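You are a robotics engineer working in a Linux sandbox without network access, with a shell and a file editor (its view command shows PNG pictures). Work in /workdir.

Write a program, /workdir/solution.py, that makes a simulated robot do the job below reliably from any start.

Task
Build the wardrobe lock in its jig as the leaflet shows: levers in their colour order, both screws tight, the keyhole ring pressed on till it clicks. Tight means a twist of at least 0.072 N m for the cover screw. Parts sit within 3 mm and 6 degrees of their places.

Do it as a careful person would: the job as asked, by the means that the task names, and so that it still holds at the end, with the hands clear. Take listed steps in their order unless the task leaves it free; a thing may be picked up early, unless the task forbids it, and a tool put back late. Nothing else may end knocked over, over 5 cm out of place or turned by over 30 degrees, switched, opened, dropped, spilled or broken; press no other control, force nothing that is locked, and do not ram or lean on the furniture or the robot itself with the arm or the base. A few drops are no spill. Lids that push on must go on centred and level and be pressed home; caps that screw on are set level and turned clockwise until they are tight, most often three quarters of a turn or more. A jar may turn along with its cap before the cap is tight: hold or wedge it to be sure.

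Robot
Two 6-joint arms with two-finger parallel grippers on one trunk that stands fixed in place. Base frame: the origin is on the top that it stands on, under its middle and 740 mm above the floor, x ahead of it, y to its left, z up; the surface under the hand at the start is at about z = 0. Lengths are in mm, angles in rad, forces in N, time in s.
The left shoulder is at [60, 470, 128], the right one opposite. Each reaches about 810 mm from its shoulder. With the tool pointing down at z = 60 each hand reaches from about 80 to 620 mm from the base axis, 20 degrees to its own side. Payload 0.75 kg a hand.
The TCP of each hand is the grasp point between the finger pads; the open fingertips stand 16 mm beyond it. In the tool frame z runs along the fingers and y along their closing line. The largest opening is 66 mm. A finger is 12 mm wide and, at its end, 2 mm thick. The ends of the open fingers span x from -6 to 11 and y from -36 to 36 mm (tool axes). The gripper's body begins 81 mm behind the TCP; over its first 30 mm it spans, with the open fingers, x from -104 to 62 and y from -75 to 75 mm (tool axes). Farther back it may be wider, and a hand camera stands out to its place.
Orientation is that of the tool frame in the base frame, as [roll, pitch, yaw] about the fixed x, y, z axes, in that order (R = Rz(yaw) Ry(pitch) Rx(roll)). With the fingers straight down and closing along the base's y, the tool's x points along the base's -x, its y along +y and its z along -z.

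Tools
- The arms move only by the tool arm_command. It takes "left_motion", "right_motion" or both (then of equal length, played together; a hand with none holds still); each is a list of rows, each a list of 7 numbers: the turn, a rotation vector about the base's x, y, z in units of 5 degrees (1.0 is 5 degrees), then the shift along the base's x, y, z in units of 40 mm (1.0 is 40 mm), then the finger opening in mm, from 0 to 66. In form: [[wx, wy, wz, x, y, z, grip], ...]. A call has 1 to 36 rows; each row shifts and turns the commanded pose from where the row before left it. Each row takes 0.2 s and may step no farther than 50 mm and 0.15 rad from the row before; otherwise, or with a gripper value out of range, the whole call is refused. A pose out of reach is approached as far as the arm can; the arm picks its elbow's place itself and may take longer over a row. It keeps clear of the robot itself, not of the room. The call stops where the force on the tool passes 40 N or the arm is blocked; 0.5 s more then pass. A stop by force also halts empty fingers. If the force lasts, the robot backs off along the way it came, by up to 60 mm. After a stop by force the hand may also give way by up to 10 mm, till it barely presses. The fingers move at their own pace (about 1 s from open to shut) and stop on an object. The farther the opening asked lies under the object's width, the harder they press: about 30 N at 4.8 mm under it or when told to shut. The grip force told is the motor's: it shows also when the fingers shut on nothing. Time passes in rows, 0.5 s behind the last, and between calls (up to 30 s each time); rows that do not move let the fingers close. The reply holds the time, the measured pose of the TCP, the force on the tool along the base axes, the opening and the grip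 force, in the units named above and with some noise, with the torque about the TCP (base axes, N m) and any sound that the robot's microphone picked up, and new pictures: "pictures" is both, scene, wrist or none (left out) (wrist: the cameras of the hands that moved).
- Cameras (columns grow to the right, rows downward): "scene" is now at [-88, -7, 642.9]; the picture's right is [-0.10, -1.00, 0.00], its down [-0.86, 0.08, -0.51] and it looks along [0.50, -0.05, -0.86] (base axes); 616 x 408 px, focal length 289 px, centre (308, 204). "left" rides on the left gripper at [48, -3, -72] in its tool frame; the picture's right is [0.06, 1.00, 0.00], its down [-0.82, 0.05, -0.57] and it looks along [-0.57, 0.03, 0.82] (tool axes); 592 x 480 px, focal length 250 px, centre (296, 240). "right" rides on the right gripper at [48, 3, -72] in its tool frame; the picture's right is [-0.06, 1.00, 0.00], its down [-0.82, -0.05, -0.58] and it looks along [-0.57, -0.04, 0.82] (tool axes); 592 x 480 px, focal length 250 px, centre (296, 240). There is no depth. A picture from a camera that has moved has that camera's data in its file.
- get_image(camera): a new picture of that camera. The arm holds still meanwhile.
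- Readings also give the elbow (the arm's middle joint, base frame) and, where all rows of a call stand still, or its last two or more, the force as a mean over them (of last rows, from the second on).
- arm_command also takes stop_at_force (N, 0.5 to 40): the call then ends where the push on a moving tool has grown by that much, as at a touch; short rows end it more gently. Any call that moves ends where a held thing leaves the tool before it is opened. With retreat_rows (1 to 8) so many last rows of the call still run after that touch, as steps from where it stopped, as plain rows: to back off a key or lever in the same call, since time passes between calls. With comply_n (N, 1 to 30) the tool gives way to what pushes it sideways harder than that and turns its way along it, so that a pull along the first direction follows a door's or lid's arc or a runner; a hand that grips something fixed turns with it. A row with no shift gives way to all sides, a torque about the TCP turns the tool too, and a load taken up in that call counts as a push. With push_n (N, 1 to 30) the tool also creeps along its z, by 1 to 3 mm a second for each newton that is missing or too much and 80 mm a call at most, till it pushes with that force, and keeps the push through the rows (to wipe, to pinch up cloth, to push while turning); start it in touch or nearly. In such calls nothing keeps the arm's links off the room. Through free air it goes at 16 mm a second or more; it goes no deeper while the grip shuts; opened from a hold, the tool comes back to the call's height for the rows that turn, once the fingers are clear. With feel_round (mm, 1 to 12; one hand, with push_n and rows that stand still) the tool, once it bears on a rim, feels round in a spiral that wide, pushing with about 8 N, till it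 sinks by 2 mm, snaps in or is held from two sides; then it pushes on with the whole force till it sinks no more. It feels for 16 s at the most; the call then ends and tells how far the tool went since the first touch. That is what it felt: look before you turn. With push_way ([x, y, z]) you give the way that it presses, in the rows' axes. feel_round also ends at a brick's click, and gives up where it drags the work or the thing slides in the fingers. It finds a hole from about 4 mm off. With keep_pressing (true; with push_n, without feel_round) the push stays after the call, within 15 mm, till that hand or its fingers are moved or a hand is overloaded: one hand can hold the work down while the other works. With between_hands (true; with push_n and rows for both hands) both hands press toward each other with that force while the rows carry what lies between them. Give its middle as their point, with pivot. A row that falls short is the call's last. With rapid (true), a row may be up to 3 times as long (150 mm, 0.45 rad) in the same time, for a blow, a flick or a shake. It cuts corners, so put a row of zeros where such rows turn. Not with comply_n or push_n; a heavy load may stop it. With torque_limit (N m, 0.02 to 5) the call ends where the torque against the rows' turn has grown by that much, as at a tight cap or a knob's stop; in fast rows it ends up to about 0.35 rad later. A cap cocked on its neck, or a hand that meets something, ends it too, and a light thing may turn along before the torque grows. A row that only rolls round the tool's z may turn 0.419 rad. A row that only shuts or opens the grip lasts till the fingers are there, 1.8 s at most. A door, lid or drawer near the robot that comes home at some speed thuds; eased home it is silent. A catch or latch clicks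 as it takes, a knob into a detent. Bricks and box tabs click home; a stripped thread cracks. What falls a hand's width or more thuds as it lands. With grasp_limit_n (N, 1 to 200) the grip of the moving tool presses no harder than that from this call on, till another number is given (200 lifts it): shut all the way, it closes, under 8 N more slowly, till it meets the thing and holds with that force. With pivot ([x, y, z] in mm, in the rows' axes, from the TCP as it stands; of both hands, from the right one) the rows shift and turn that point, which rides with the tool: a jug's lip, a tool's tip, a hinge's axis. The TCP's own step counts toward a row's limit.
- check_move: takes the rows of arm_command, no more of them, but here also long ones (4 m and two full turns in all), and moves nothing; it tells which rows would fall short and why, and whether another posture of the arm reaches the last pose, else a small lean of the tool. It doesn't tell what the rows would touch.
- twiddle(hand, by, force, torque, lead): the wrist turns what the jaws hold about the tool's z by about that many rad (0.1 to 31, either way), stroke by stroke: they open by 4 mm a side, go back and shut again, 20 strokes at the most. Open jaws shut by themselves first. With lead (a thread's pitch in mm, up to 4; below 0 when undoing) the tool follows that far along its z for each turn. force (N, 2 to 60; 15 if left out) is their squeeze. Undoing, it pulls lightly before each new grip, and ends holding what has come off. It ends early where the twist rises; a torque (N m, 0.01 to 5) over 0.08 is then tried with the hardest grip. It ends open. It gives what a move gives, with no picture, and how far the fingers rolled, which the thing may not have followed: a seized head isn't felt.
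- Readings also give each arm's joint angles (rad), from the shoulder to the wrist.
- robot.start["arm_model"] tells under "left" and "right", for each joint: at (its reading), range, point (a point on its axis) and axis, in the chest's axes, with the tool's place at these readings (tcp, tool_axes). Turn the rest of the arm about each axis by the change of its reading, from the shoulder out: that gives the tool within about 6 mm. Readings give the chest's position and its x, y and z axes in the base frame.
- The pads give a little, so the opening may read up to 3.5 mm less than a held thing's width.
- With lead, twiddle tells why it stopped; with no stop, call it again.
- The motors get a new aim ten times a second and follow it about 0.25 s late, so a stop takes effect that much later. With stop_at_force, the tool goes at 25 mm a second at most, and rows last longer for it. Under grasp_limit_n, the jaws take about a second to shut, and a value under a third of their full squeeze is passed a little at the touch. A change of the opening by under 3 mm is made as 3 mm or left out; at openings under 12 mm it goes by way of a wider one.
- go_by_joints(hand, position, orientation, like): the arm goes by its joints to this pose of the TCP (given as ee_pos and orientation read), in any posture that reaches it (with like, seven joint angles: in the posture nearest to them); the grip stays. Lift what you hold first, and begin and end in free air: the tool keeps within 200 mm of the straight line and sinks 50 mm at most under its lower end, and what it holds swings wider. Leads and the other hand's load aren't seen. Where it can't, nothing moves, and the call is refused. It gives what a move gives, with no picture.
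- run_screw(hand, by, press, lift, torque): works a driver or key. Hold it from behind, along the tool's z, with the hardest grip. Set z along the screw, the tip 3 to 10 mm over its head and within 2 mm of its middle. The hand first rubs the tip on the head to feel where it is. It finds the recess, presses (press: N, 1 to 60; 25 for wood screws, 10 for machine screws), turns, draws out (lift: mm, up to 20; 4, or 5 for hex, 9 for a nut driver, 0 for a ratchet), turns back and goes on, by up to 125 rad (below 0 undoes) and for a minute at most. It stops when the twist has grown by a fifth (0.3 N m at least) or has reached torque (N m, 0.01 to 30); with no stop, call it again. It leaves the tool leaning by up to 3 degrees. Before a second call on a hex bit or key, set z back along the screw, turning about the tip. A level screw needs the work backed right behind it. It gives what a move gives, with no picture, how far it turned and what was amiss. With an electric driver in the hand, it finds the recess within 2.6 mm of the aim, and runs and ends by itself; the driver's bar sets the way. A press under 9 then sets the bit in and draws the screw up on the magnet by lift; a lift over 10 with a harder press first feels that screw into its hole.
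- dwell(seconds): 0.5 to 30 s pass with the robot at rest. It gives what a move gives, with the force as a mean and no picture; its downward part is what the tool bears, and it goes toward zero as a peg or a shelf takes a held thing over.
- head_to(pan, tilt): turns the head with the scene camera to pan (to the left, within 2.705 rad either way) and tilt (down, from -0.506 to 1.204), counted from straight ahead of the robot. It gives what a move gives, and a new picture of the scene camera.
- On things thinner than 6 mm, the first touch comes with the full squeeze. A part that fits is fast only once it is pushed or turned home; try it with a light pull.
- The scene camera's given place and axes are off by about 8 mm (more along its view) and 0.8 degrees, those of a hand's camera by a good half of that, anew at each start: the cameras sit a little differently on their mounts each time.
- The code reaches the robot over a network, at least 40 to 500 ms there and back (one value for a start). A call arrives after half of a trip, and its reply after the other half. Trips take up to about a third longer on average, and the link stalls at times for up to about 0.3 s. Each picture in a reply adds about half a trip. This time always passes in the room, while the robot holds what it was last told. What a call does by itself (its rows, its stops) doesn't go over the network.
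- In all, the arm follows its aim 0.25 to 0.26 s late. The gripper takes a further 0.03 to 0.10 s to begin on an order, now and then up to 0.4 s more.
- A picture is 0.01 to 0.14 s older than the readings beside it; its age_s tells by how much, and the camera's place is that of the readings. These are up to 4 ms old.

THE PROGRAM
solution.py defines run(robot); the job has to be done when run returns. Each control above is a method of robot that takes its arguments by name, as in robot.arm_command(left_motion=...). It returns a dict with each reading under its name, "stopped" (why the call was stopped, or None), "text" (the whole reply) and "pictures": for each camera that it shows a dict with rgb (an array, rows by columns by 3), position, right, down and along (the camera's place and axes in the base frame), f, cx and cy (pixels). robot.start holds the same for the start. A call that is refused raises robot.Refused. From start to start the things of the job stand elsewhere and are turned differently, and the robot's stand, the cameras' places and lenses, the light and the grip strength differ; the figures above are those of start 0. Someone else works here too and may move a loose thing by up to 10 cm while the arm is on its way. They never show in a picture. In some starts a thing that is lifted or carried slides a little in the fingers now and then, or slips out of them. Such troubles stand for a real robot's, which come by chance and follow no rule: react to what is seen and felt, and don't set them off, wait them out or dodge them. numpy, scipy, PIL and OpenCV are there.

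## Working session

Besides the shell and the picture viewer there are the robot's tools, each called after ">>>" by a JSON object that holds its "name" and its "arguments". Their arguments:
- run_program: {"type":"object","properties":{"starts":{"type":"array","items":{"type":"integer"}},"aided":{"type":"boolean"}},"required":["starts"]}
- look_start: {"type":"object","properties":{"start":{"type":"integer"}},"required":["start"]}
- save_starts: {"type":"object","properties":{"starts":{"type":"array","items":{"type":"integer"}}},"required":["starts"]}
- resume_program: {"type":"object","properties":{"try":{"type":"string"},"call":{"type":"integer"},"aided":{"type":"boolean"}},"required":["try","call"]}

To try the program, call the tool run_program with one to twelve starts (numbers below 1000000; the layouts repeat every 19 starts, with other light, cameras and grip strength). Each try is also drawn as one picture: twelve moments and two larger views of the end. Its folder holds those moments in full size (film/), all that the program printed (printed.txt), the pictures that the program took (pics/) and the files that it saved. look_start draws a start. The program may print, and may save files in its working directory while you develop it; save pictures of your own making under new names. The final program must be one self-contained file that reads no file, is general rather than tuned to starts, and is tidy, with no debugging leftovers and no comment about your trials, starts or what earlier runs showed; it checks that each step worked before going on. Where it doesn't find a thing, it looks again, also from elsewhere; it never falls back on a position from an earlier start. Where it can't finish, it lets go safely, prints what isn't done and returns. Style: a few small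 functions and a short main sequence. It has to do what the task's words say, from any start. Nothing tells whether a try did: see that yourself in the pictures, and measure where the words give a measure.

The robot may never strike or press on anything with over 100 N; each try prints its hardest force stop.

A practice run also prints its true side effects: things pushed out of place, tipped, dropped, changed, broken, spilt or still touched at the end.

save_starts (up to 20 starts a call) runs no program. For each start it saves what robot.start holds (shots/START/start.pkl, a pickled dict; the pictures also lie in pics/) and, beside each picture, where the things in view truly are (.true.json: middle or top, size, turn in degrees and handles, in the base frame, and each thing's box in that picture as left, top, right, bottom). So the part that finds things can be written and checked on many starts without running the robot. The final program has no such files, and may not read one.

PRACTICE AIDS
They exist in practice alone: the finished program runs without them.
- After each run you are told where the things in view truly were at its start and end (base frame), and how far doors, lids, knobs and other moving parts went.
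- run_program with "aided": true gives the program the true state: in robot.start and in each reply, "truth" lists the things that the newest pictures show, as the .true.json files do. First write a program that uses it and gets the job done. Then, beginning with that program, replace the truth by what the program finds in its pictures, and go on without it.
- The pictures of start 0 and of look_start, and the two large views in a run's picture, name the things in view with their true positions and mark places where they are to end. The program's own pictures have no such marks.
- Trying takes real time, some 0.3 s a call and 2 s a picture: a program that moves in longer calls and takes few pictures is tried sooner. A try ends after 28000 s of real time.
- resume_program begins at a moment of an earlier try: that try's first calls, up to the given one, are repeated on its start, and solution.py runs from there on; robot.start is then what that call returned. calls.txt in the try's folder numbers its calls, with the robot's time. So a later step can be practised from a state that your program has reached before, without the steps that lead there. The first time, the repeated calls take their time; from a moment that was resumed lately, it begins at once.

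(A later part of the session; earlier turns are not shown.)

```bash
cd /workdir && cat src/70_handle.py src/90_main.py
```

```text
# ---------------------------------------------------------------- taking and seating a part

def holding(arm, part):
    return -np.clip(0.2 * part.width, 1.3, 4) < arm.width - part.width < np.clip(0.18 * part.width, 1.3, 3.5)


def take(bench, arm, part, T, grasp):
    """Pick the part up. False if that failed and the hand is empty and clear, None if the part is not there."""
    arm.opening = part.opening
    bench.go(arm, backed(T @ grasp, 26))
    view = arm.look()
    fit = locate([view], part.shape, [T], 12, spread(4, 1, 1, 3), bench.solids())
    note(' hover', fit.score, fit.count, (fit.T - T)[:3, 3])  #D
    if fit.score < part.plain - 0.1:
        return None
    tool = fit.T @ grasp
    if arm.settle(backed(tool, 18), tolerance=0.9) and arm.lower(tool, 2) < part.depth + 0.5 + 4 * abs(tool[2, 0]):
        arm.rest_on_friction()
        arm.grip(part.width - SQUEEZE)
        note(' grip', float((arm.tool - tool)[2, 3]), arm.width, (inv(tool) @ arm.tool)[:3, 3])  #D
        if holding(arm, part) and (part is not DRIVER or (inv(tool) @ arm.tool)[2, 3] > -5):
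            held = inv(arm.tool) @ fit.T
            arm.held = shift(y=-apply(held, part.grip)[1]) @ held
            if part is DRIVER and not bench.driver_home and placing(bench, arm, part, grasp)[0] == 0:
                bench.driver_home = fit.T, arm.held
            if not (arm.lift(40) and holding(arm, part)):
                raise Slipped(arm, fit.T)
            return True
        arm.grip(part.opening)
    else: note(' blocked', (inv(tool) @ arm.tool)[:3, 3])  #D
    arm.lift(40)
    return False


def bare_spots(bench):
    """Places in the middle of the table, those that look the most like bare wood first."""
    clutter = np.ones(TABLE.shape[:2], "f4")
    for view in bench.views:
        pixels = view.project(TABLE)
        seen = open_table(bench) & (view.sample(view.free, pixels) > 0) & (norm(TABLE - view.eye, axis=2) < 450)
        clutter[seen] = np.minimum(clutter, norm(view.sample(view.contrast, pixels), axis=2))[seen]
    for _, _, (low, _, high, _) in TRAYS.slabs:
        at = apply(inv(bench.jig), TABLE)[..., :2]
        clutter[((at > low) & (at < high)).all(2)] = 1
    clutter = cv2.dilate(cv2.blur(clutter, (3, 3)), np.ones((31, 31))) + (norm(TABLE - (260, 0, 0), axis=2) / 900) ** 2
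    return TABLE[::20, ::20].reshape(-1, 3)[clutter[::20, ::20].ravel().argsort()]


def let_go(arm, opening):
    arm.held = None
    arm.rest_on_friction()
    arm.grip(opening)
    arm.lift(45)


def layings(part, held):
    """The ways to lay the held part on the table, each with a cost.

    A part may be let go aslant, to fall over the rest of the way. The last resort is to leave it as it hangs.
    """
    ways = [(part.rests[0], 0)] * (part.shape is not SCREW) + [(DOWN @ held, 80)]
    for tilt, cost in [(tilt_of(part.rests[0]) or 90, 0), (102, 35), (125, 42)] * part.round:
        spins = [turn("y", tilt) @ turn("z", spin) for spin in range(0, 360, 10)]
        ways.append((min(spins, key=lambda R: (R @ inv(held))[2, 2]), cost))
    if part.thickness and not part.round:
        for axis, tilt in ("x", 45), ("x", 52), ("y", 55), ("y", 65), ("y", 73), ("y", 80), ("y", 86), ("y", 180):
            ways += [(turn(axis, sign * tilt), 0.3 * (tilt % 180)) for sign in (1, -1)]
    return [(pose(-apply(R, part.middle) * (1, 1, 0)) @ resting(part, R), cost) for R, cost in ways]


def set_down(bench, arm, part, source=None):
    """Lay the held part where it can be taken in a better way, the driver close to its source. Returns its new pose."""
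    def cost(choice):
        place, extra = choice
        strain = bench.strain(arm, place @ inv(arm.held), 55)
        strain += depth_in(bench.obstacles(), apply(place, part.shape.points))
        if extra or strain >= 5:
            return strain + (extra or 30)
        return strain + min((plan[0] for plan in plans(bench, part, place, relay=25)), default=30)
    choices = [(pose(spot) @ turn("z", yaw) @ lying, extra) for spot in bare_spots(bench)[:4]
               for lying, extra in layings(part, arm.held) for yaw in range(0, 360, 45)]
    if part is DRIVER and not bench.driver_home:
        choices = [(shift(x, y) @ source, 0) for x, y in arc(0, 0, 33)]
    place, extra = min(choices, key=cost)
    note(' relay', cost((place, extra)), place[:3, 3], tilt_of(place))  #D
    bench.go(arm, backed(place @ inv(arm.held), 25))
    arm.lower(place @ inv(arm.held), 4)
    let_go(arm, arm.width + APPROACH + 20 * (extra > 0))
    return place


def way_out(bench, part, T):
    """The place at which to drag the part, and the step that takes it into the open."""
    def cost(step):
        rubs = [depth_in(bench.obstacles(), apply(T, part.shape.points) + k * step) for k in (0.2, 0.4, 0.7, 1)]
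        return sum(rubs) + min((way[0] for way in plans(bench, part, pose(step) @ T)), default=30) + norm(step) / 30
    x, y, z = apply(inv(bench.jig) @ T, part.grip)
    if "lever" in part.name and abs(x) < 49 and 7 < abs(y) < 26 and z < RIM:  # in the case: its heel off the wall
        return apply(T, part.grip), bench.jig[:3, 1] * (np.copysign(5, y) - y)
    steps = [apply(turn("z", yaw), (far, 0, 0)) for far in (20, 45) for yaw in range(0, 360, 30)]
    return apply(T, part.middle), min(steps, key=cost)


def drag(bench, part, T):
    """Draw a part that cannot be gripped where it lies into the open, under the shut fingers. Returns its new pose."""
    def cost(arm, tool):
        blocked = depth_in(bench.obstacles(), apply(tool, finger_points(0)))
        return bench.strain(arm, tool) + bench.strain(arm, pose(step) @ tool) + blocked
    place, step = way_out(bench, part, T)
    tools = [pose(place) @ turn("z", yaw) @ turn("y", pitch) @ DOWN @ pose(-TIP)
             for yaw in range(0, 360, 30) for pitch in (0, 20)]
    arm, tool = min(product(bench.arms, tools), key=lambda way: cost(*way))
    arm.opening = 0
    arrived = np.isfinite(bench.strain(arm, tool)) and bench.go(arm, raised(tool, 25))
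    if arrived and arm.settle(raised(tool, 20), tolerance=1):
        arm.lower(raised(tool, -3), 12)
        if norm(step) < 19:
            arm.scrape(step, TIP)
        else:
            arm.send(arm.rows(arm.joints(pose(step) @ arm.tool_at(arm.aim)), 10), stop_at_force=25)
        note(' dragged', step, (arm.tool - tool)[:3, 3])  #D
    arm.lift(45)
    return pose(step) @ T


def fetch(bench, part, last=None):
    """Pick the part up in a way that suits its use. Returns the arm."""
    failed, doubted, mistaken, relay = [], [], [], RELAY
    for _ in range(20):
        last = find(bench, part, last, mistaken)
        if not (ways := plans(bench, part, last, failed, relay)):
            mistaken.append(last)
            continue
        _, arm, kind, grasp = next((way for way in ways if way[1].admits(last @ way[3], way[2].opening)), ways[0])
        note(' plan', arm.hand, _, np.degrees(np.arctan2(grasp[2, 0], -grasp[2, 2])), apply(grasp, TIP), kind.width)  #D
        if not (taken := take(bench, arm, kind, last, grasp)):
            failed.append(last @ grasp)
            if taken is None:
                (mistaken if any(norm(apply(last - T, part.middle)) < 5 for T in doubted) else doubted).append(last)
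            elif len(failed) % 3 == 0:
                mistaken += [last] * (part.round and len(failed) % 6 == 0)  # what will not be moved is not the part
                last = drag(bench, part, last)
        elif placing(bench, arm, kind, inv(arm.held))[0] < relay + 2:
            return arm
        else:
            last, relay = set_down(bench, arm, part, last), relay + RELAY
    raise Unfinished(f"the {part.name} could not be picked up")


def sight_lock(bench, view, hand=()):
    """The poses of the jig and of the lock in the view, the latter by the case and the cover if they are there."""
    fits = [locate([view], JIG, [bench.jig], span, spread(2, 1, 0.5, 1), bench.solids()[1:] + list(hand), keep=1)
            for span in (0, 5)]
    jig = lock = max(fits, key=lambda fit: fit.merit - 0.015 * norm((fit.T - bench.jig)[:3, 3])).T
    for part, T in bench.built.items():
        if part.shape in (CASE, COVER):
            others = [solid for solid in bench.solids(jig) if solid[0] is not part.shape] + list(hand)
            T = fit_edges([view], part.shape, jig @ T, spread(0.4, 0.2, 0.15, 0.3), others, (2, 1.5, 1, 1, 0.7, 0.7)).T
            lock = T @ inv(part.seat)
    return jig, lock


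def sight_held(arm, view, part):
    """Correct the part's pose in the fingers, where it may have slid or swivelled."""
    if not holding(arm, part):
        raise Slipped(arm, arm.tool @ arm.held)
    T, about = arm.tool @ arm.held, arm.tool @ pose(apply(arm.held, part.grip))
    swivel = 0.1 if part.shape in (SCREW, SLEEVE) else 1  # seen end on, these show nothing of their lean and depth
    sigma = [1.5, 0.7, 0.8, *rad([1.5, 1.5, 3]) * swivel]

    def merit(fit):
        slide = to_twist(inv(about) @ fit.T @ inv(T) @ about) / [3, 0.7, 3, *rad([2, 15 * swivel, 4])]
        return fit.merit - 0.04 * norm(slide)
    fits = [fit_edges([view], part.shape, T, sigma, reaches=(reach, 2, 1.5, 1, 1, 0.7, 0.7), about=about)
            for reach in (2, 4)]
    if max(fits, key=merit).score < part.plain + 0.12:
        slid = [about @ shift(x, 0, z * swivel) @ turn("y", a * swivel) @ inv(about) @ T
                for x in (-3, 0, 3) for z in (-3, 0, 3) for a in range(-24, 25, 6)]
        fits += [fit_edges([view], part.shape, guess, sigma, reaches=(2, 1.5, 1, 1, 0.7, 0.7), about=about)
                 for guess in search_edges(view, part.shape, slid, lattice(1.2, 0.6), keep=5)]
    fit = max(fits, key=merit)
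    note(' held', fit.score, fit.count, tw(inv(about) @ fit.T @ inv(T) @ about), true(part))  #D
    arm.held = inv(arm.tool) @ fit.T


def line_up(bench, arm, part, seat):
    """Bring the held part just over its seat. Returns the tool's pose at the seat, or None if that failed."""
    for attempt in range(5):
        view = arm.look()
        sight_held(arm, view, part)
        goal = sight_lock(bench, view, [(part.shape, arm.tool @ arm.held)])[1] @ seat @ inv(arm.held)
        keys = apply(arm.held, part.keys)
        miss = apply(arm.tool, keys) - apply(goal, keys)
        note(' miss', miss.ravel())  #D
        if attempt and norm(miss[:, :2], axis=1).max() < part.play * (1.3 + 0.4 * attempt):
            return goal
        if not np.isfinite(bench.strain(arm, goal)):
            return None
        arm.settle(raised(goal, part.entry + 9), keys, tolerance=part.play)
    return None


def slide_on(bench, arm, part, seat):
    """Lower the held part onto its pins, as far as the fingers have room. True once it is on."""
    for aside in (0, -0.7, 0.7, -1.3, 1.3):
        if (goal := line_up(bench, arm, part, shift(y=aside) @ seat)) is None:
            break
        short = clash(goal, part, bench.solids(), RELEASE)
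        free = part.entry - short
        wary = free - 4.5 if "lever" in part.name else 0  # a lever that tips in the fingers jams on its pin
        left = arm.lower(raised(goal, short), free, search=True, wary=wary)
        astray = norm(apply((arm.tool - goal) @ arm.held, part.keys)[:, :2], axis=1).max()
        note(' lower', short, left, [astray])  #D
        if astray < 3 and left < (8 if part.shape is BOLT else min(3, 0.3 * part.entry)):
            return True
        arm.lift(20)
    return False


def draw_across(arm, level, hole, way):
    """Draw the held screw's tip to and fro over the cover, on which it stands at the tool's height level.

    It falls in two steps: through the cover, which it may drag along, then into the case. Returns how many it fell.
    """
    tip, depth = arm.held[:3, 3], 0
    for sweep in range(8):
        before, depth = depth, level - arm.bear(2.5, tip)
        note('  part way', (apply(arm.tool, tip) - hole) @ np.array([unit(arm.tool[:3, 2] * (1, 1, 0)), way]).T, depth)  #D
        if depth > np.clip(before + 1.3, 3.3, 4.2):
            return 2
        if sweep > (6 if depth > 1.2 else 2):
            return int(depth > 1.2)
        along = (apply(arm.tool, tip) - hole) @ way
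        arm.scrape(-(along + np.copysign(1.2 if depth > 1.2 else 2, along)) * way, tip)


def feel_in(bench, arm, screw, seat):
    """Seek the screw's hole on tracks along the closing line, the way in which it cannot swivel. True once it is in.

    A tip that bears on the cover creeps away from the wrist, so the tracks begin on the wrist's side of the hole.
    """
    if (goal := line_up(bench, arm, screw, seat)) is None:
        return False
    way, levels = unit(goal[:3, 1] * (1, 1, 0)), []
    ahead = np.cross(way, (0, 0, np.copysign(1, -goal[2, 0])))
    for track in (-2.4, -1, -3.8, 0.3, -1.7, -5):
        start = pose(track * ahead - 2.6 * way) @ goal
        arm.settle(raised(start, screw.entry + 7), [arm.held[:3, 3]], tolerance=0.5, rise=20)
        levels.append(max(arm.touch(goal[2, 3] - 1), goal[2, 3] + 3.5))
        note('  touch', track, arm.tool[2, 3] - goal[2, 3])  #D
        if (steps := draw_across(arm, np.median(levels), (goal @ arm.held)[:3, 3], way)) == 2:
            return True
        arm.lift(12)
        if steps:
            break
    return False


def put(bench, arm, part):
    """Carry the held part to its seat and set it in. False if it would not go in."""
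    tool = placing(bench, arm, part, inv(arm.held))[1]
    seat = part.seat @ turn("z", yaw_of(inv(bench.jig) @ tool @ arm.held) * part.round)
    bench.go(arm, raised(tool, part.entry + 14))
    return (feel_in if part.shape is SCREW else slide_on)(bench, arm, part, seat)


def sight_seat(bench, view, part, seat):
    """The part's pose in the jig's frame if the view shows it on the seat, else None."""
    jig, lock = sight_lock(bench, view)
    seat, solids = lock @ seat, bench.solids(jig)
    fit = locate([view], part.shape, [seat], 1, spread(0.7, 2, 2, 3), solids, np.arange(0, part.entry + 2, 1.5))
    keys = [part.middle] if part.round else part.keys
    off = norm(np.cross(apply(fit.T - seat, keys), unit(apply(seat, keys) - view.eye)), axis=1).max()
    askew = max(tilt_of(inv(seat) @ fit.T), abs(yaw_of(inv(seat) @ fit.T)) * (not part.round))
    sure = judge([view], part, fit).belief if "lever" in part.name else fit.score + 0.1 * part.round
    hollow = part.shape is COVER and shows_through(view, COVER, fit.T, solids)
    note('seated', sure, 'off', off, 'askew', askew, hollow, true(part))  #D
    return inv(jig) @ fit.T if sure > 0.55 and off < part.leeway and askew < 5.5 and not hollow else None


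def sight_screw(bench, views, screw, seat):
    """The seat if two or more views together show the screw's head there, else None."""
    views = [copy(view) for view in views]
    for view in views:
        view.camera = bench.jig @ inv(sight_lock(bench, view)[1]) @ view.camera

    def off(fit):
        return norm(apply(inv(bench.jig) @ fit.T - seat, screw.grip))
    fits = [locate(views, SCREW, [bench.jig @ seat], span, spread(1, 2, 2, 3), bench.solids(),
                   heights=1.5 * np.arange(-span, span + 1), keep=5) for span in (1, 4)]
    fit = max(fits, key=lambda fit: fit.score - 0.015 * off(fit))
    note('seated', len(views), fit.score, [off(fit)], true(screw))  #D
    enough = 0.48 if seat is screw.seat else 0.41  # less of it shows once it is run down
    return seat if len(views) > 1 and fit.score > enough and off(fit) < screw.leeway else None


def seated(bench, arm, part, seat=None):
    """Look at the lock from aslant, in doubt from more sides. If the part is in place, note it as built."""
    seat, small, views = part.seat if seat is None else seat, part.shape is SCREW, []
    middle = apply(bench.jig, apply(seat, part.middle) if small else (0, 0, 15))
    choices = [(cost, T, unit(apply(T, arm.mount[:3, 3]) - middle))
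               for cost, T in bench.viewpoints(arm, middle, 140 if small else 165)]
    costs = np.array([cost + 12 * abs(ray[2] - 0.88) + 0.2 * norm(arm.joints(T) - arm.aim)
                      + 2 * abs(T[:3, 1] @ bench.jig[:3, 1]) for cost, T, ray in choices])
    bench.built.pop(part, None)
    for _ in range(2 + small):
        _, T, way = choices[costs.argmin()]
        views.insert(0, bench.view_from(arm, T))
        place = sight_screw(bench, views, part, seat) if small else sight_seat(bench, views[0], part, seat)
        if place is not None:
            bench.built[part], bench.lock_views = place if part.shape in (CASE, COVER) else seat, views[:1]
            return True
        costs += [4 * ray @ way for _, _, ray in choices]
    return False


def install(bench, part, last=None):
    """Put the part in its place and see that it sits there."""
    for _ in range(9):
        try:
            arm = fetch(bench, part, last)
            arm.tried.append(part.name)
            if not put(bench, arm, part):
                last = set_down(bench, arm, part)
                for cover in [other for other in bench.built if other.shape is COVER and part.shape is SCREW]:
                    secure(bench, cover, square)
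                continue
            last = arm.tool @ arm.held
        except Slipped as slip:
            arm, last = slip.args
        let_go(arm, part.width + RELEASE)
        if norm((last - bench.jig @ part.seat)[:2, 3]) < 15 and seated(bench, arm, part):
            checkpoint(bench, part.name)  #D
            return
    raise Unfinished(f"the {part.name} could not be seated")


# ---------------------------------------------------------------- the job

def secure(bench, part, work):
    """Do the work that fixes a seated part, and seat the part anew if that unseats it."""
    for _ in range(3):
        if work(bench, part):
            checkpoint(bench, part.name + ' secured')  #D
            return
        install(bench, part, bench.jig @ part.seat)
    raise Unfinished(f"the {part.name} does not stay in place")


def build(bench, parts):
    *works, cover, first, second, ring = parts
    bench.clear()
    calibrate(bench)
    survey(bench)
    checkpoint(bench, 'survey')  #D
    for part in (*works, cover):
        install(bench, part)
    survey(bench)
    for screw in (first, second):
        secure(bench, cover, square)
        install(bench, screw)
    for screw in (first, second):
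        secure(bench, screw, run_down)
    secure(bench, cover, tighten)
    checkpoint(bench, 'tight')  #D
    for arm in bench.arms:
        arm.clicked = False
    install(bench, ring)
    secure(bench, ring, press_home)


def run(robot):
    bench, parts = Bench(robot), list_parts()
    LOG['bench'] = bench  #D
    try:
        build(bench, parts)
        print("Done: the lock is built, both screws are tight and the keyhole ring has clicked.")
    except (Unfinished, robot.Refused) as problem:
        missing = [part.name for part in parts if part not in bench.built]
        print(f"Not done: {problem}. Parts that are not in the lock: {', '.join(missing) or 'none'}.")
        for arm in bench.arms:
            if arm.held is not None:
                arm.held = None
                arm.lower(shift(z=TIP[2] + 3))
                let_go(arm, arm.width + APPROACH)
    bench.clear()
```

```bash
cd /workdir && cat odd.py; cat hooks.py lim.py; cat src/45_arm.py
```

```text
import sys,re,glob
# print only what was unusual in the runs
for run in sorted(sum((glob.glob('runs/'+a+'*') for a in sys.argv[1:]),[])):
    N=[re.sub(r' +',' ',l).replace('[ ','[').replace(' ]',']') for l in open(run+'/notes.txt').read().split('\n') if l]
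    print('##',run[5:]); blk=[]; t0=0
    for l in N+['0/0 ==== done END wall 0 cpu 0 sim 0']:
        if '==== done' not in l: blk.append(l); continue
        name=l.split('done ')[1].split(' wall')[0]; t=int(l.split()[-1]); c=lambda k:sum(x.split()[1]==k for x in blk); out=[]
        for k,n in dict(inspect=1,refit=int(c('stroke')>0),plan=1,blocked=0,relay=0,dragged=0,lower=1,again=0,touch=0,stroke=0,swung=2,pressed=1,miss=4,seated=1+('screw' in name)).items():
            if c(k)>n: out.append('%s×%d'%(k,c(k)))
        for x in blk:
            w=x.split()
            if w[1]=='!!': out.append(w[0].split('/')[0]+':'+('SLIP' if 'left the tool' in x else 'FORCE' if 'force on' in x else 'reach' if 'out of reach' in x else x[20:70]))
            if w[1]=='))' and 'snap' not in x: out.append(w[0].split('/')[0]+':'+w[-1])
            if w[1]=='down' and len(w)>(19 if name=='bolt' else 14): out.append(w[0].split('/')[0]+':long')
            if w[1]=='seated' and w[3]=='off' and (float(w[2])<0.62 or float(w[4])>1.3 or float(w[6])>4.5): out.append('seat(%s %s %s)'%(w[2],w[4],w[6]))
        if c('stroke'): out.append(' '.join(blk[i-2].split()[-1]+'/'+blk[i-1].split()[-1] for i,x in enumerate(blk) if x.split()[1]=='stroke'))
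        if out: print(' ',blk[0].split()[0],name,'%ds'%(t-t0),' '.join(out))
        blk=[]; t0=t


# ---- development hooks
import pickle, time, traceback, os
np.set_printoptions(precision=1, suppress=True, linewidth=170)
LOG = dict(looks=[], truth={}, notes=[], marks={}, moves=[])
CALLS, SIM, WALL, LIMIT = [0], [0], time.time(), [1e9]
def note(*a):
    line = '%d/%d ' % (CALLS[0], len(LOG['looks']) - 1) + ' '.join('%.2f' % x if isinstance(x, float) else str(np.array(x) if isinstance(x, list) else x) for x in a)
    LOG['notes'].append(line)
def _truths(part):
    key = {'case': 'lock case', 'bolt': 'lock bolt', 'cover': 'lock cover', 'screwdriver': 'cross screwdriver'}.get(part.name, 'cover screw' if 'screw' in part.name else part.name.replace(' lever', ' lock lever'))
    return [t for t in LOG.get('now') or [] if t['name'] == key]
def true(part): return [(t['centre'], t['yaw'], t['tilt']) for t in _truths(part)].__repr__().replace('.0', '')
def err(part, T):
    p = part.shape.points; c = apply(T, (p.min(0) + p.max(0)) / 2 + [0, 0, -1 if part.shape is COVER or 'lever' in part.name else 0])
    return min([c - t['centre'] for t in _truths(part)], key=norm, default=c)
def state(bench):
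    return dict(jig=bench.jig, leaflets=bench.leaflets, built={p.name: T for p, T in bench.built.items()},
                arms=[(a.offsets, a.mount, a.aim, a.opening) for a in bench.arms], views=[v.index for v in bench.views], lock_views=[v.index for v in bench.lock_views], call=CALLS[0])
def checkpoint(bench, name):
    LOG['marks'][name] = state(bench); note('==== done', name, 'wall %.0f cpu %.0f sim %.0f' % (time.time() - WALL, time.process_time(), SIM[0]))
class Spy:
    def __init__(s, robot): s._r = robot; s.start = robot.start; s.Refused = robot.Refused; s.note(robot.start)
    def note(s, r):
        if r.get('pictures') and 'truth' in r: LOG['now'] = r['truth']
    def __getattr__(s, name):
        def call(**k):
            r = getattr(s._r, name)(**k); CALLS[0] += 1; s.note(r); assert time.time() - WALL < LIMIT[0], 'dev time limit'; SIM[0] = r.get('time_s', SIM[0])
            if r['stopped'] or 'out of reach' in r['text']: note('   !!', name, r['stopped'], [l for l in r['text'].split('\n') if 'out of reach' in l].__repr__())
            for l in r['text'].split('\n'):
                if l.startswith(('sound', 'heard')) or 'microphone' in l: note('   ))', l)
            return r
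        return call
def restore(robot, run, mark, parts):
    L = pickle.load(open('/workdir/runs/%s/log.pkl' % run, 'rb')); S = L['marks'][mark]
    b = Bench(SimpleNamespace(start=L['start'])); b.robot = robot; b.jig, b.leaflets = S['jig'], S['leaflets']
    LOG['start'] = L['start']; LOG['bench'] = b
    for a, (a.offsets, a.mount, a.aim, a.opening) in [(a, x) for a, x in zip(b.arms, S['arms'])]: a.robot, a.reply = robot, robot.start; a.aim, a.opening = a.read, min(66, a.width)
    b.built = {p: S['built'][p.name] for p in parts if p.name in S['built']}
    for i in S['views'] + S['lock_views']:
        l = L['looks'][i]; LOG['looks'].append(l)
        v = View(dict(rgb=cv2.imdecode(l['jpg'], 1), f=l['f'], cx=296, cy=240, right=[1, 0, 0], down=[0, 1, 0], along=[0, 0, 1], position=[0, 0, 0]), l['camera'])
        mask_fingers(v, l['tool'], l['width']); v.index = len(LOG['looks']) - 1; v.tool, v.arm = l['tool'], b.arms[l['h'] == 'left']
        (b.views if i in S['views'] else b.lock_views).append(v)
    return b
_look = Arm.look
def look(self):
    v = _look(self)
    LOG['looks'].append(dict(h=self.hand, call=CALLS[0], jpg=cv2.imencode('.jpg', self.picture['rgb'], [cv2.IMWRITE_JPEG_QUALITY, 96, cv2.IMWRITE_JPEG_SAMPLING_FACTOR, cv2.IMWRITE_JPEG_SAMPLING_FACTOR_444])[1], f=self.picture['f'], camera=v.camera, tool=self.tool, width=self.width, truth=LOG.get('now')))
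    v.index = len(LOG['looks']) - 1
    return v
Arm.look = look
_send = Arm.send
def send(self, rows, **k):
    aim = self.aim.copy(); ok = _send(self, rows, **k); r = self.reply
    LOG['moves'].append((CALLS[0], self.hand, ok and 'push_n' not in k, aim, self.read, r[self.hand + '_contact_force'], r[self.hand + '_wrist_torque'], self.width, r[self.hand + '_grasp_force']))
    return ok
Arm.send = send
_run = run
def run(robot):
    t = time.process_time(); LOG['start'] = robot.start
    try: _run(Spy(robot))
    except Exception: print(traceback.format_exc()[-400:])
    print('cpu %.0f' % (time.process_time() - t), 'looks', len(LOG['looks']), 'calls', CALLS[0])
    if 'bench' in LOG: LOG['end'] = state(LOG.pop('bench'))
    pickle.dump(LOG, open('log.pkl', 'wb')); open('notes.txt', 'w').write('\n'.join(LOG['notes']) + '\n')
def screws(): return str([(t['centre'], t['yaw'], t['tilt']) for t in LOG.get('now') or [] if 'screw' in t['name'] and 'cross' not in t['name'] and t['centre'][2] > 20]).replace('.0', '')
def extra(r): return ' | '.join(l for l in r['text'].split('\n') if not l.startswith(('time_s', 'left_', 'right_', 'chest', 'head', 'left joints', 'right joints')))
def tw(T): return to_twist(T) * [1, 1, 1, 57.3, 57.3, 57.3]

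LIMIT[0] = 10000


# ---------------------------------------------------------------- the arms

LOW = np.array([-0.9, -0.3, 0.5, -1.4, 0.3, -2.93])
HIGH = np.array([2.3, 1.12, 2.9, 1.4, 2.05, 2.93])
WIND_UP = np.array([0.012, 0.02, 0, 0.015, 0, 0.015])  # loads the joints that hardly turn on the way down
SLACK = np.array([0.005, 0.028, 0.018, 0.008, 0.011, 0.008])  # what friction swallows when a joint turns back
STIFFNESS = np.array([150, 260, 300, 57, 85, 50])  # N m / rad
OPEN = 66


class Unfinished(Exception):
    """The job cannot be taken further."""


class Slipped(Exception):
    """A held thing has left the fingers. The arguments are the arm and the thing's last pose."""


def within_reach(q):
    return bool((q > LOW).all() and (q < HIGH).all())


def raised(T, z):
    return shift(z=z) @ T


def backed(T, z):
    """The tool's pose raised by z. If its closing line is steep, it is drawn back along the pads."""
    closing = T[:3, 1] * (0.26 < abs(T[2, 1]) < 0.85)
    way = (0, 0, 1) - closing * closing[2]
    return pose(z * way / way[2]) @ T


class Arm:
    """One arm. Joint angles are as the motors read them; poses are true ones, once calibrated."""

    def __init__(self, robot, hand):
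        self.robot, self.hand, self.reply, self.clicked = robot, hand, robot.start, False
        self.chain, self.offsets, self.opening = Chain(robot.start, hand), np.zeros(6), OPEN
        self.back = np.ones(6)  # the way that each joint would turn to undo the last descent
        self.held = None  # the pose of the held thing in the tool's frame
        self.tried = []  # the name of a part for each time that this arm has tried to seat it
        self.facing = DOWN  # the tool's orientation as commanded, from which the soft joints stay some degrees away
        self.aim, self.picture = self.read, robot.start["pictures"][hand]
        self.mount = inv(self.tool) @ View(self.picture).camera
        self.home = self.joints(shift(380, -420 * self.chain.sense, 230) @ DOWN)

    @property
    def read(self):
        R = Rotation.from_euler("xyz", self.reply[self.hand + "_orientation"]).as_matrix()
        return self.chain.joints(pose(self.reply[self.hand + "_ee_pos"], R))

    @property
    def tool(self):
        return self.tool_at(self.read)

    @property
    def width(self):
        return self.reply[self.hand + "_width"]

    @property
    def twist(self):
        """The torque against a clockwise turn of the hand."""
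        return -self.chain.tool(self.read)[:3, 2] @ self.reply[self.hand + "_wrist_torque"]

    @property
    def cramped(self):
        """Whether the last move was cut short because the robot would have met itself."""
        return "robot's body" in self.reply["text"]

    def tool_at(self, q):
        return self.chain.tool(q + self.offsets)

    def joints(self, T):
        return self.chain.joints(T) - self.offsets

    def steps(self, poses):
        """The rows from each of the poses to the next."""
        return [np.r_[to_twist(b @ inv(a))[3:] / rad(5), (b - a)[:3, 3] / 40, self.opening].tolist()
                for a, b in zip(poses, poses[1:])]

    def rows(self, q, count=None):
        """Rows that take the aim to the joint angles q."""
        def split(n):
            return self.steps([self.chain.tool(between) for between in np.linspace(self.aim, q, n + 1)])
        longest = norm(np.array(split(6))[:, :6].reshape(6, 2, 3), axis=2).max(0)
        rows, self.aim = split(max(count or 1, int(6 * (longest / (1.55, 0.9)).max()) + 1)), np.array(q)
        return rows

    def rest(self, count=1):
        return [[0.0] * 6 + [self.opening]] * count

    def send(self, rows, **options):
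        """Play the rows. False if they were cut short; the aim is then where the arm stands."""
        for row in rows:
            self.facing = from_twist(np.r_[0, 0, 0, row[:3]] * rad(5)) @ self.facing
        for first in range(0, len(rows), 36):
            self.reply = self.robot.arm_command(**{self.hand + "_motion": rows[first:first + 36]}, **options)
            self.clicked |= any("heard" in line and ("snap" in line or "click" in line)
                                for line in self.reply["text"].split("\n"))
            if self.reply["stopped"] or "out of reach" in self.reply["text"]:
                self.aim = self.read
                if self.held is not None and "left the tool" in self.reply["text"]:
                    last, self.held = self.tool @ self.held, None
                    raise Slipped(self, last)
                return False
        return True

    def admits(self, T, opening):
        """Whether the robot would let the tool down to T, and a little round it, without meeting itself."""
        way = [backed(T, 40)] + [shift(x, y) @ T for x, y in arc(0, 0, 3)[:-1:4]]
        poses = [self.chain.tool(q) for q in [self.aim, *map(self.joints, way)]]
        rows = [row[:6] + [opening] for row in self.steps(poses)]
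        return "robot's body" not in self.robot.check_move(**{self.hand + "_motion": rows})["text"]

    def grip(self, opening):
        self.opening = float(np.clip(opening, 0, OPEN))
        self.send(self.rest(2))

    def look(self):
        self.picture = self.robot.get_image(camera=self.hand)["pictures"][self.hand]
        return self.view()

    def view(self):
        view = View(self.picture, self.tool @ self.mount)
        view.arm, view.tool = self, self.tool
        mask_fingers(view, view.tool, self.width)
        return view

    def above(self, T, z):
        """The joint angles that hold the tool z above T.

        With a long tool the arm is too stretched for any joint but the shoulder to do that.
        """
        if self.held is None or self.held[2, 3] < 150 or self.joints(T)[2] > 1.7:
            return self.joints(backed(T, z))
        return self.joints(T) - np.array([0, 1, 0.01, 0, 0, 0]) * z / norm((T[:3, 3] - self.chain.shoulder)[:2])

    def descent(self, T, rise):
        """Rows that come down on T from above, with every joint loaded the way it will go on."""
        top, middle, end = (self.above(T, z) for z in (rise, 0.55 * rise, 0))
        self.back = np.where(middle > end - 1e-6, 1, -1)
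        top += self.back * np.maximum(WIND_UP, 1.8 * SLACK - np.abs(top - end))
        return self.rows(top, 2) + self.rest() + self.rows(middle, 2) + self.rows(end, 4)

    def settle(self, T, points=(TIP,), tolerance=0.6, rise=32):
        """Come down on T again and again until the points (in the tool's frame) are on their places."""
        for attempt in range(6):
            if not self.send(self.descent(T, rise)):
                return False
            miss = apply(self.tool, points) - apply(T, points)
            aside = norm(miss[:, :2], axis=1).max()
            if aside < tolerance * (1 + 0.15 * attempt) and -4 < miss[0, 2] < 6 or attempt and aside > 6:
                break
            self.aim += (self.read - self.aim) * max(1 / (attempt + 1.3), 0.4)
        note('  settle', attempt + 1, miss[0])  #D
        self.aim = self.read
        return aside < 6

    def circle(self, radius):
        """Rows that swing the fingertips once round a circle by the wrist alone."""
        start, middle = self.aim, self.aim + SLACK * self.back * (0, 0, 0, 0.5, 0.5, 0)
        turns = [np.array([0, 0, 0, a, b, 0]) / self.chain.hand for a, b in arc(0, 0, radius)[::2]]
        return sum((self.rows(middle + turned) for turned in turns), []) + self.rows(start)

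    def lower(self, T, free=0, search=False, wary=0):
        """Go straight down to T's height, stepwise from free mm above it, or until the hand is held up.

        With search, a hand that is held up circles ever wider for a way in, but for the last wary mm,
        in which a light load ends the move. Returns the height that is left.
        """
        left, lag, circles = self.tool[2, 3] - T[2, 3], 0, 0
        trace = [left]  #D
        while left > 0.8 and (circles < 5 if search else lag < 3.5):
            step = max(left - free, np.clip(left, 1.6, 2.5)) if lag < 1 else 2 if lag < 3.5 else 0.6
            rows = self.rows(self.above(self.tool_at(self.aim), -step), int(step / 4) + 1)
            circles = (circles + 1) * (search and lag > 2)
            if not self.send(rows + (self.circle(0.7 + 0.7 * circles) if circles else [])):
                return self.tool[2, 3] - T[2, 3]
            before, left, free = left, self.tool[2, 3] - T[2, 3], np.inf
            borne = self.reply[self.hand + "_contact_force"][2]
            lag = max(0, lag + 0.65 * min(step, 2.5) - (before - left), (borne - 11) / 3)
            trace.append(left)  #D
            if left < wary and borne > 13:
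                break
        note('   down', trace)  #D
        return left

    def touch(self, floor):
        """Step down, to the height floor at most, until the hand bears lightly on something. Returns its height."""
        above = np.inf
        while floor < self.tool[2, 3] < above - 0.7:
            above = self.tool[2, 3]
            self.send(self.rows(self.joints(raised(self.tool, min(-2.4, floor + 5 - above))), 2))
        return self.tool[2, 3]

    def scrape(self, by, point):
        """Draw the point (in the tool's frame) along by the wrist alone, bit by bit. True as soon as it sinks."""
        start = apply(self.tool, point)
        places, axes, _ = self.chain.frames(self.read + self.offsets)
        turns = np.linalg.pinv(np.cross(axes, start - places)[3:5].T) @ unit(by)
        for _ in range(int(norm(by)) + 5):
            self.send(self.rows(self.aim + np.r_[0, 0, 0, turns, 0]))
            moved = apply(self.tool, point) - start
            if moved[2] < -0.8 or moved @ by > by @ by:
                break
        note('   scraped', moved)  #D
        return moved[2] < -0.8

    def load(self, force, point=TIP):
        """The lead of the aim that makes the point (in the tool's frame) bear straight down with that force."""
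        places, axes, tool = self.chain.frames(self.read + self.offsets)
        return (np.cross(apply(tool, point) - places, (0, 0, -force / 1000)) * axes).sum(1) / STIFFNESS

    def bear(self, force, point):
        """Let the tool's point bear down with that force until it sinks no more. Returns the tool's height."""
        for _ in range(4):
            above = self.tool[2, 3]
            self.send(self.rows(self.read + self.load(force, point)))
            if self.tool[2, 3] > above - 0.5:
                break
        return self.tool[2, 3]

    def restate(self):
        """Command the pose that the arm has, since a move that is cut short leaves the command unknown."""
        names = dict(position="_ee_pos", orientation="_orientation", like="_joint angles")
        here, q = {name: self.reply[self.hand + reading] for name, reading in names.items()}, self.read
        with suppress(self.robot.Refused):
            self.reply = self.robot.go_by_joints(hand=self.hand, **here)
            self.aim, self.facing = q, pose((0, 0, 0), self.chain.tool(q)[:3, :3])
            note('  restated', (self.read - q) * 1000)  #D

    def roll(self, by, point=(0, 0, 0), rapid=False):
        """Turn the hand clockwise by that many rad, about the line from the wrist to the point."""
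        axis = unit(np.add(point, (0, 0, self.chain.hand)))
        turns = [pose(point) @ from_twist(np.r_[0, 0, 0, axis * angle]) @ inv(pose(point))
                 for angle in np.linspace(0, by, int(abs(by) / (0.35 if rapid else 0.135)) + 2)]
        self.aim = self.chain.joints(self.chain.tool(self.aim) @ turns[-1])
        return self.send(self.steps(self.facing @ turns), rapid=rapid)

    def slack(self, share):
        """The lead of the aim that takes up so much of the joints' friction on the way up."""
        way = np.tanh((self.above(self.tool, 10) - self.read) / 0.003)
        return share * SLACK * way + (1 - way ** 2) * (self.aim - self.read)

    def rest_on_friction(self):
        """Stop pulling downward, so that a jolt does not let the hand sink."""
        self.send(self.rows(self.read + self.slack(0.5)))

    def lift(self, height=32):
        """Go straight up, taking up the joints' slack first."""
        tool, lead, rows = self.tool, self.slack(1), []
        for z in np.linspace(0, height, 5):
            rows += self.rows(np.clip(self.above(tool, z) + lead, LOW - 0.1, HIGH + 0.08))
        return self.send(rows)
```

```bash
cd /workdir && python odd.py 078_start49 078_start54 078_start59 078_start63 078_start67 078_start70 078_start71 2>&1 | cut -c1-260; cat runs/078_start7*/printed.txt | cut -c1-300
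```

```text
## 078_start49
  384/84 cover 68s seat(0.87 1.58 0.49)
  453/101 first screw 98s touch×1
  512/110 cover secured 140s inspect×2 relay×1
  560/118 second screw 119s refit×1 touch×1
  678/125 second screw secured 128s 721:SLIP
  729/127 cover secured 310s inspect×4 stroke×2 0.17/0.30 0.16/0.27
## 078_start54
  89/28 bolt 188s lower×3 miss×9
  278/59 white lever 135s refit×1 plan×2 lower×2 seated×3 seat(0.00 9.39 0.15) seat(0.46 2.91 1.45)
  338/72 blue lever 369s refit×6 plan×7 blocked×3 relay×1 dragged×1
  598/116 cover 76s seat(0.91 1.42 0.84)
  669/134 first screw 201s refit×2 plan×3 blocked×1 relay×1 touch×1
  766/149 second screw 259s inspect×3 touch×2
  978/174 cover secured 198s stroke×2 0.19/0.26 0.15/0.27
## 078_start59
  327/72 green lever 319s inspect×2 refit×6 plan×7 blocked×1 dragged×2
  582/120 first screw 180s refit×1 plan×2 relay×1 touch×1
  675/133 second screw 116s inspect×2 touch×1
  781/142 second screw secured 114s 823:SLIP
  830/144 cover secured 184s stroke×2 0.15/0.26 0.16/0.23
## 078_start63
  309/72 green lever 136s refit×1 plan×2 relay×1
  397/88 cover 75s inspect×2
  467/108 first screw 84s touch×1
  521/117 second screw 177s inspect×2 refit×1 plan×2 relay×1 touch×1
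  594/128 first screw secured 111s 635:SLIP
  691/131 cover secured 199s refit×2 plan×2 relay×1 stroke×2 0.18/0.25 0.15/0.24
## 078_start67
  229/55 white lever 95s inspect×2 refit×1 plan×2 239:SLIP
  375/82 black lever 81s inspect×2
  408/90 cover 107s miss×5
  499/111 first screw 74s touch×1
  558/120 second screw 311s inspect×6 touch×1
  690/160 first screw secured 110s 730:SLIP
  786/163 cover secured 175s stroke×2 0.24/0.34 0.19/0.25
## 078_start70
  238/57 white lever 310s inspect×3 refit×2 plan×3 lower×3 again×1 miss×9 seated×5 seat(0.59 6.15 5.29) seat(0.41 1.45 0.57) seat(0.00 9.39 1.08) seat(0.38 2.87 1.83)
  561/125 cover secured 643s refit×8 plan×9 blocked×1 relay×2 touch×1 564:reach 567:reach 603:SLIP 614:reach 625:SLIP 647:SLIP 710:SLIP
  826/156 first screw 124s refit×1 touch×1
  894/165 second screw 163s inspect×2 touch×1
  1020/175 second screw secured 135s 1061:SLIP
  1069/177 cover secured 234s stroke×2 0.21/0.30 0.18/0.23
## 078_start71
  158/42 guide sleeve 103s inspect×4 refit×1 plan×2 again×1
  203/56 red lever 465s inspect×7 refit×9 plan×10 blocked×1 relay×2 dragged×2 again×2 212:SLIP seat(0.61 0.26 0.56)
  452/99 END -1033s inspect×61 refit×16 plan×23 blocked×8 relay×4 dragged×2 again×23 seated×2 492:FORCE 513:FORCE 529:SLIP seat(0.54 1.81 1.88) seat(0.38 2.06 2.56) 653:SLIP 714:SLIP 725:reach 726:reach 728:reach 730:reach 731:reach 732:reach 735:reach 736:rea
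Done: the lock is built, both screws are tight and the keyhole ring has clicked.
cpu 173 looks 198 calls 1205
Not done: the blue lever was not found. Parts that are not in the lock: blue lever, purple lever, green lever, black lever, cover, first screw, second screw, keyhole ring.
cpu 437 looks 247 calls 1118
```

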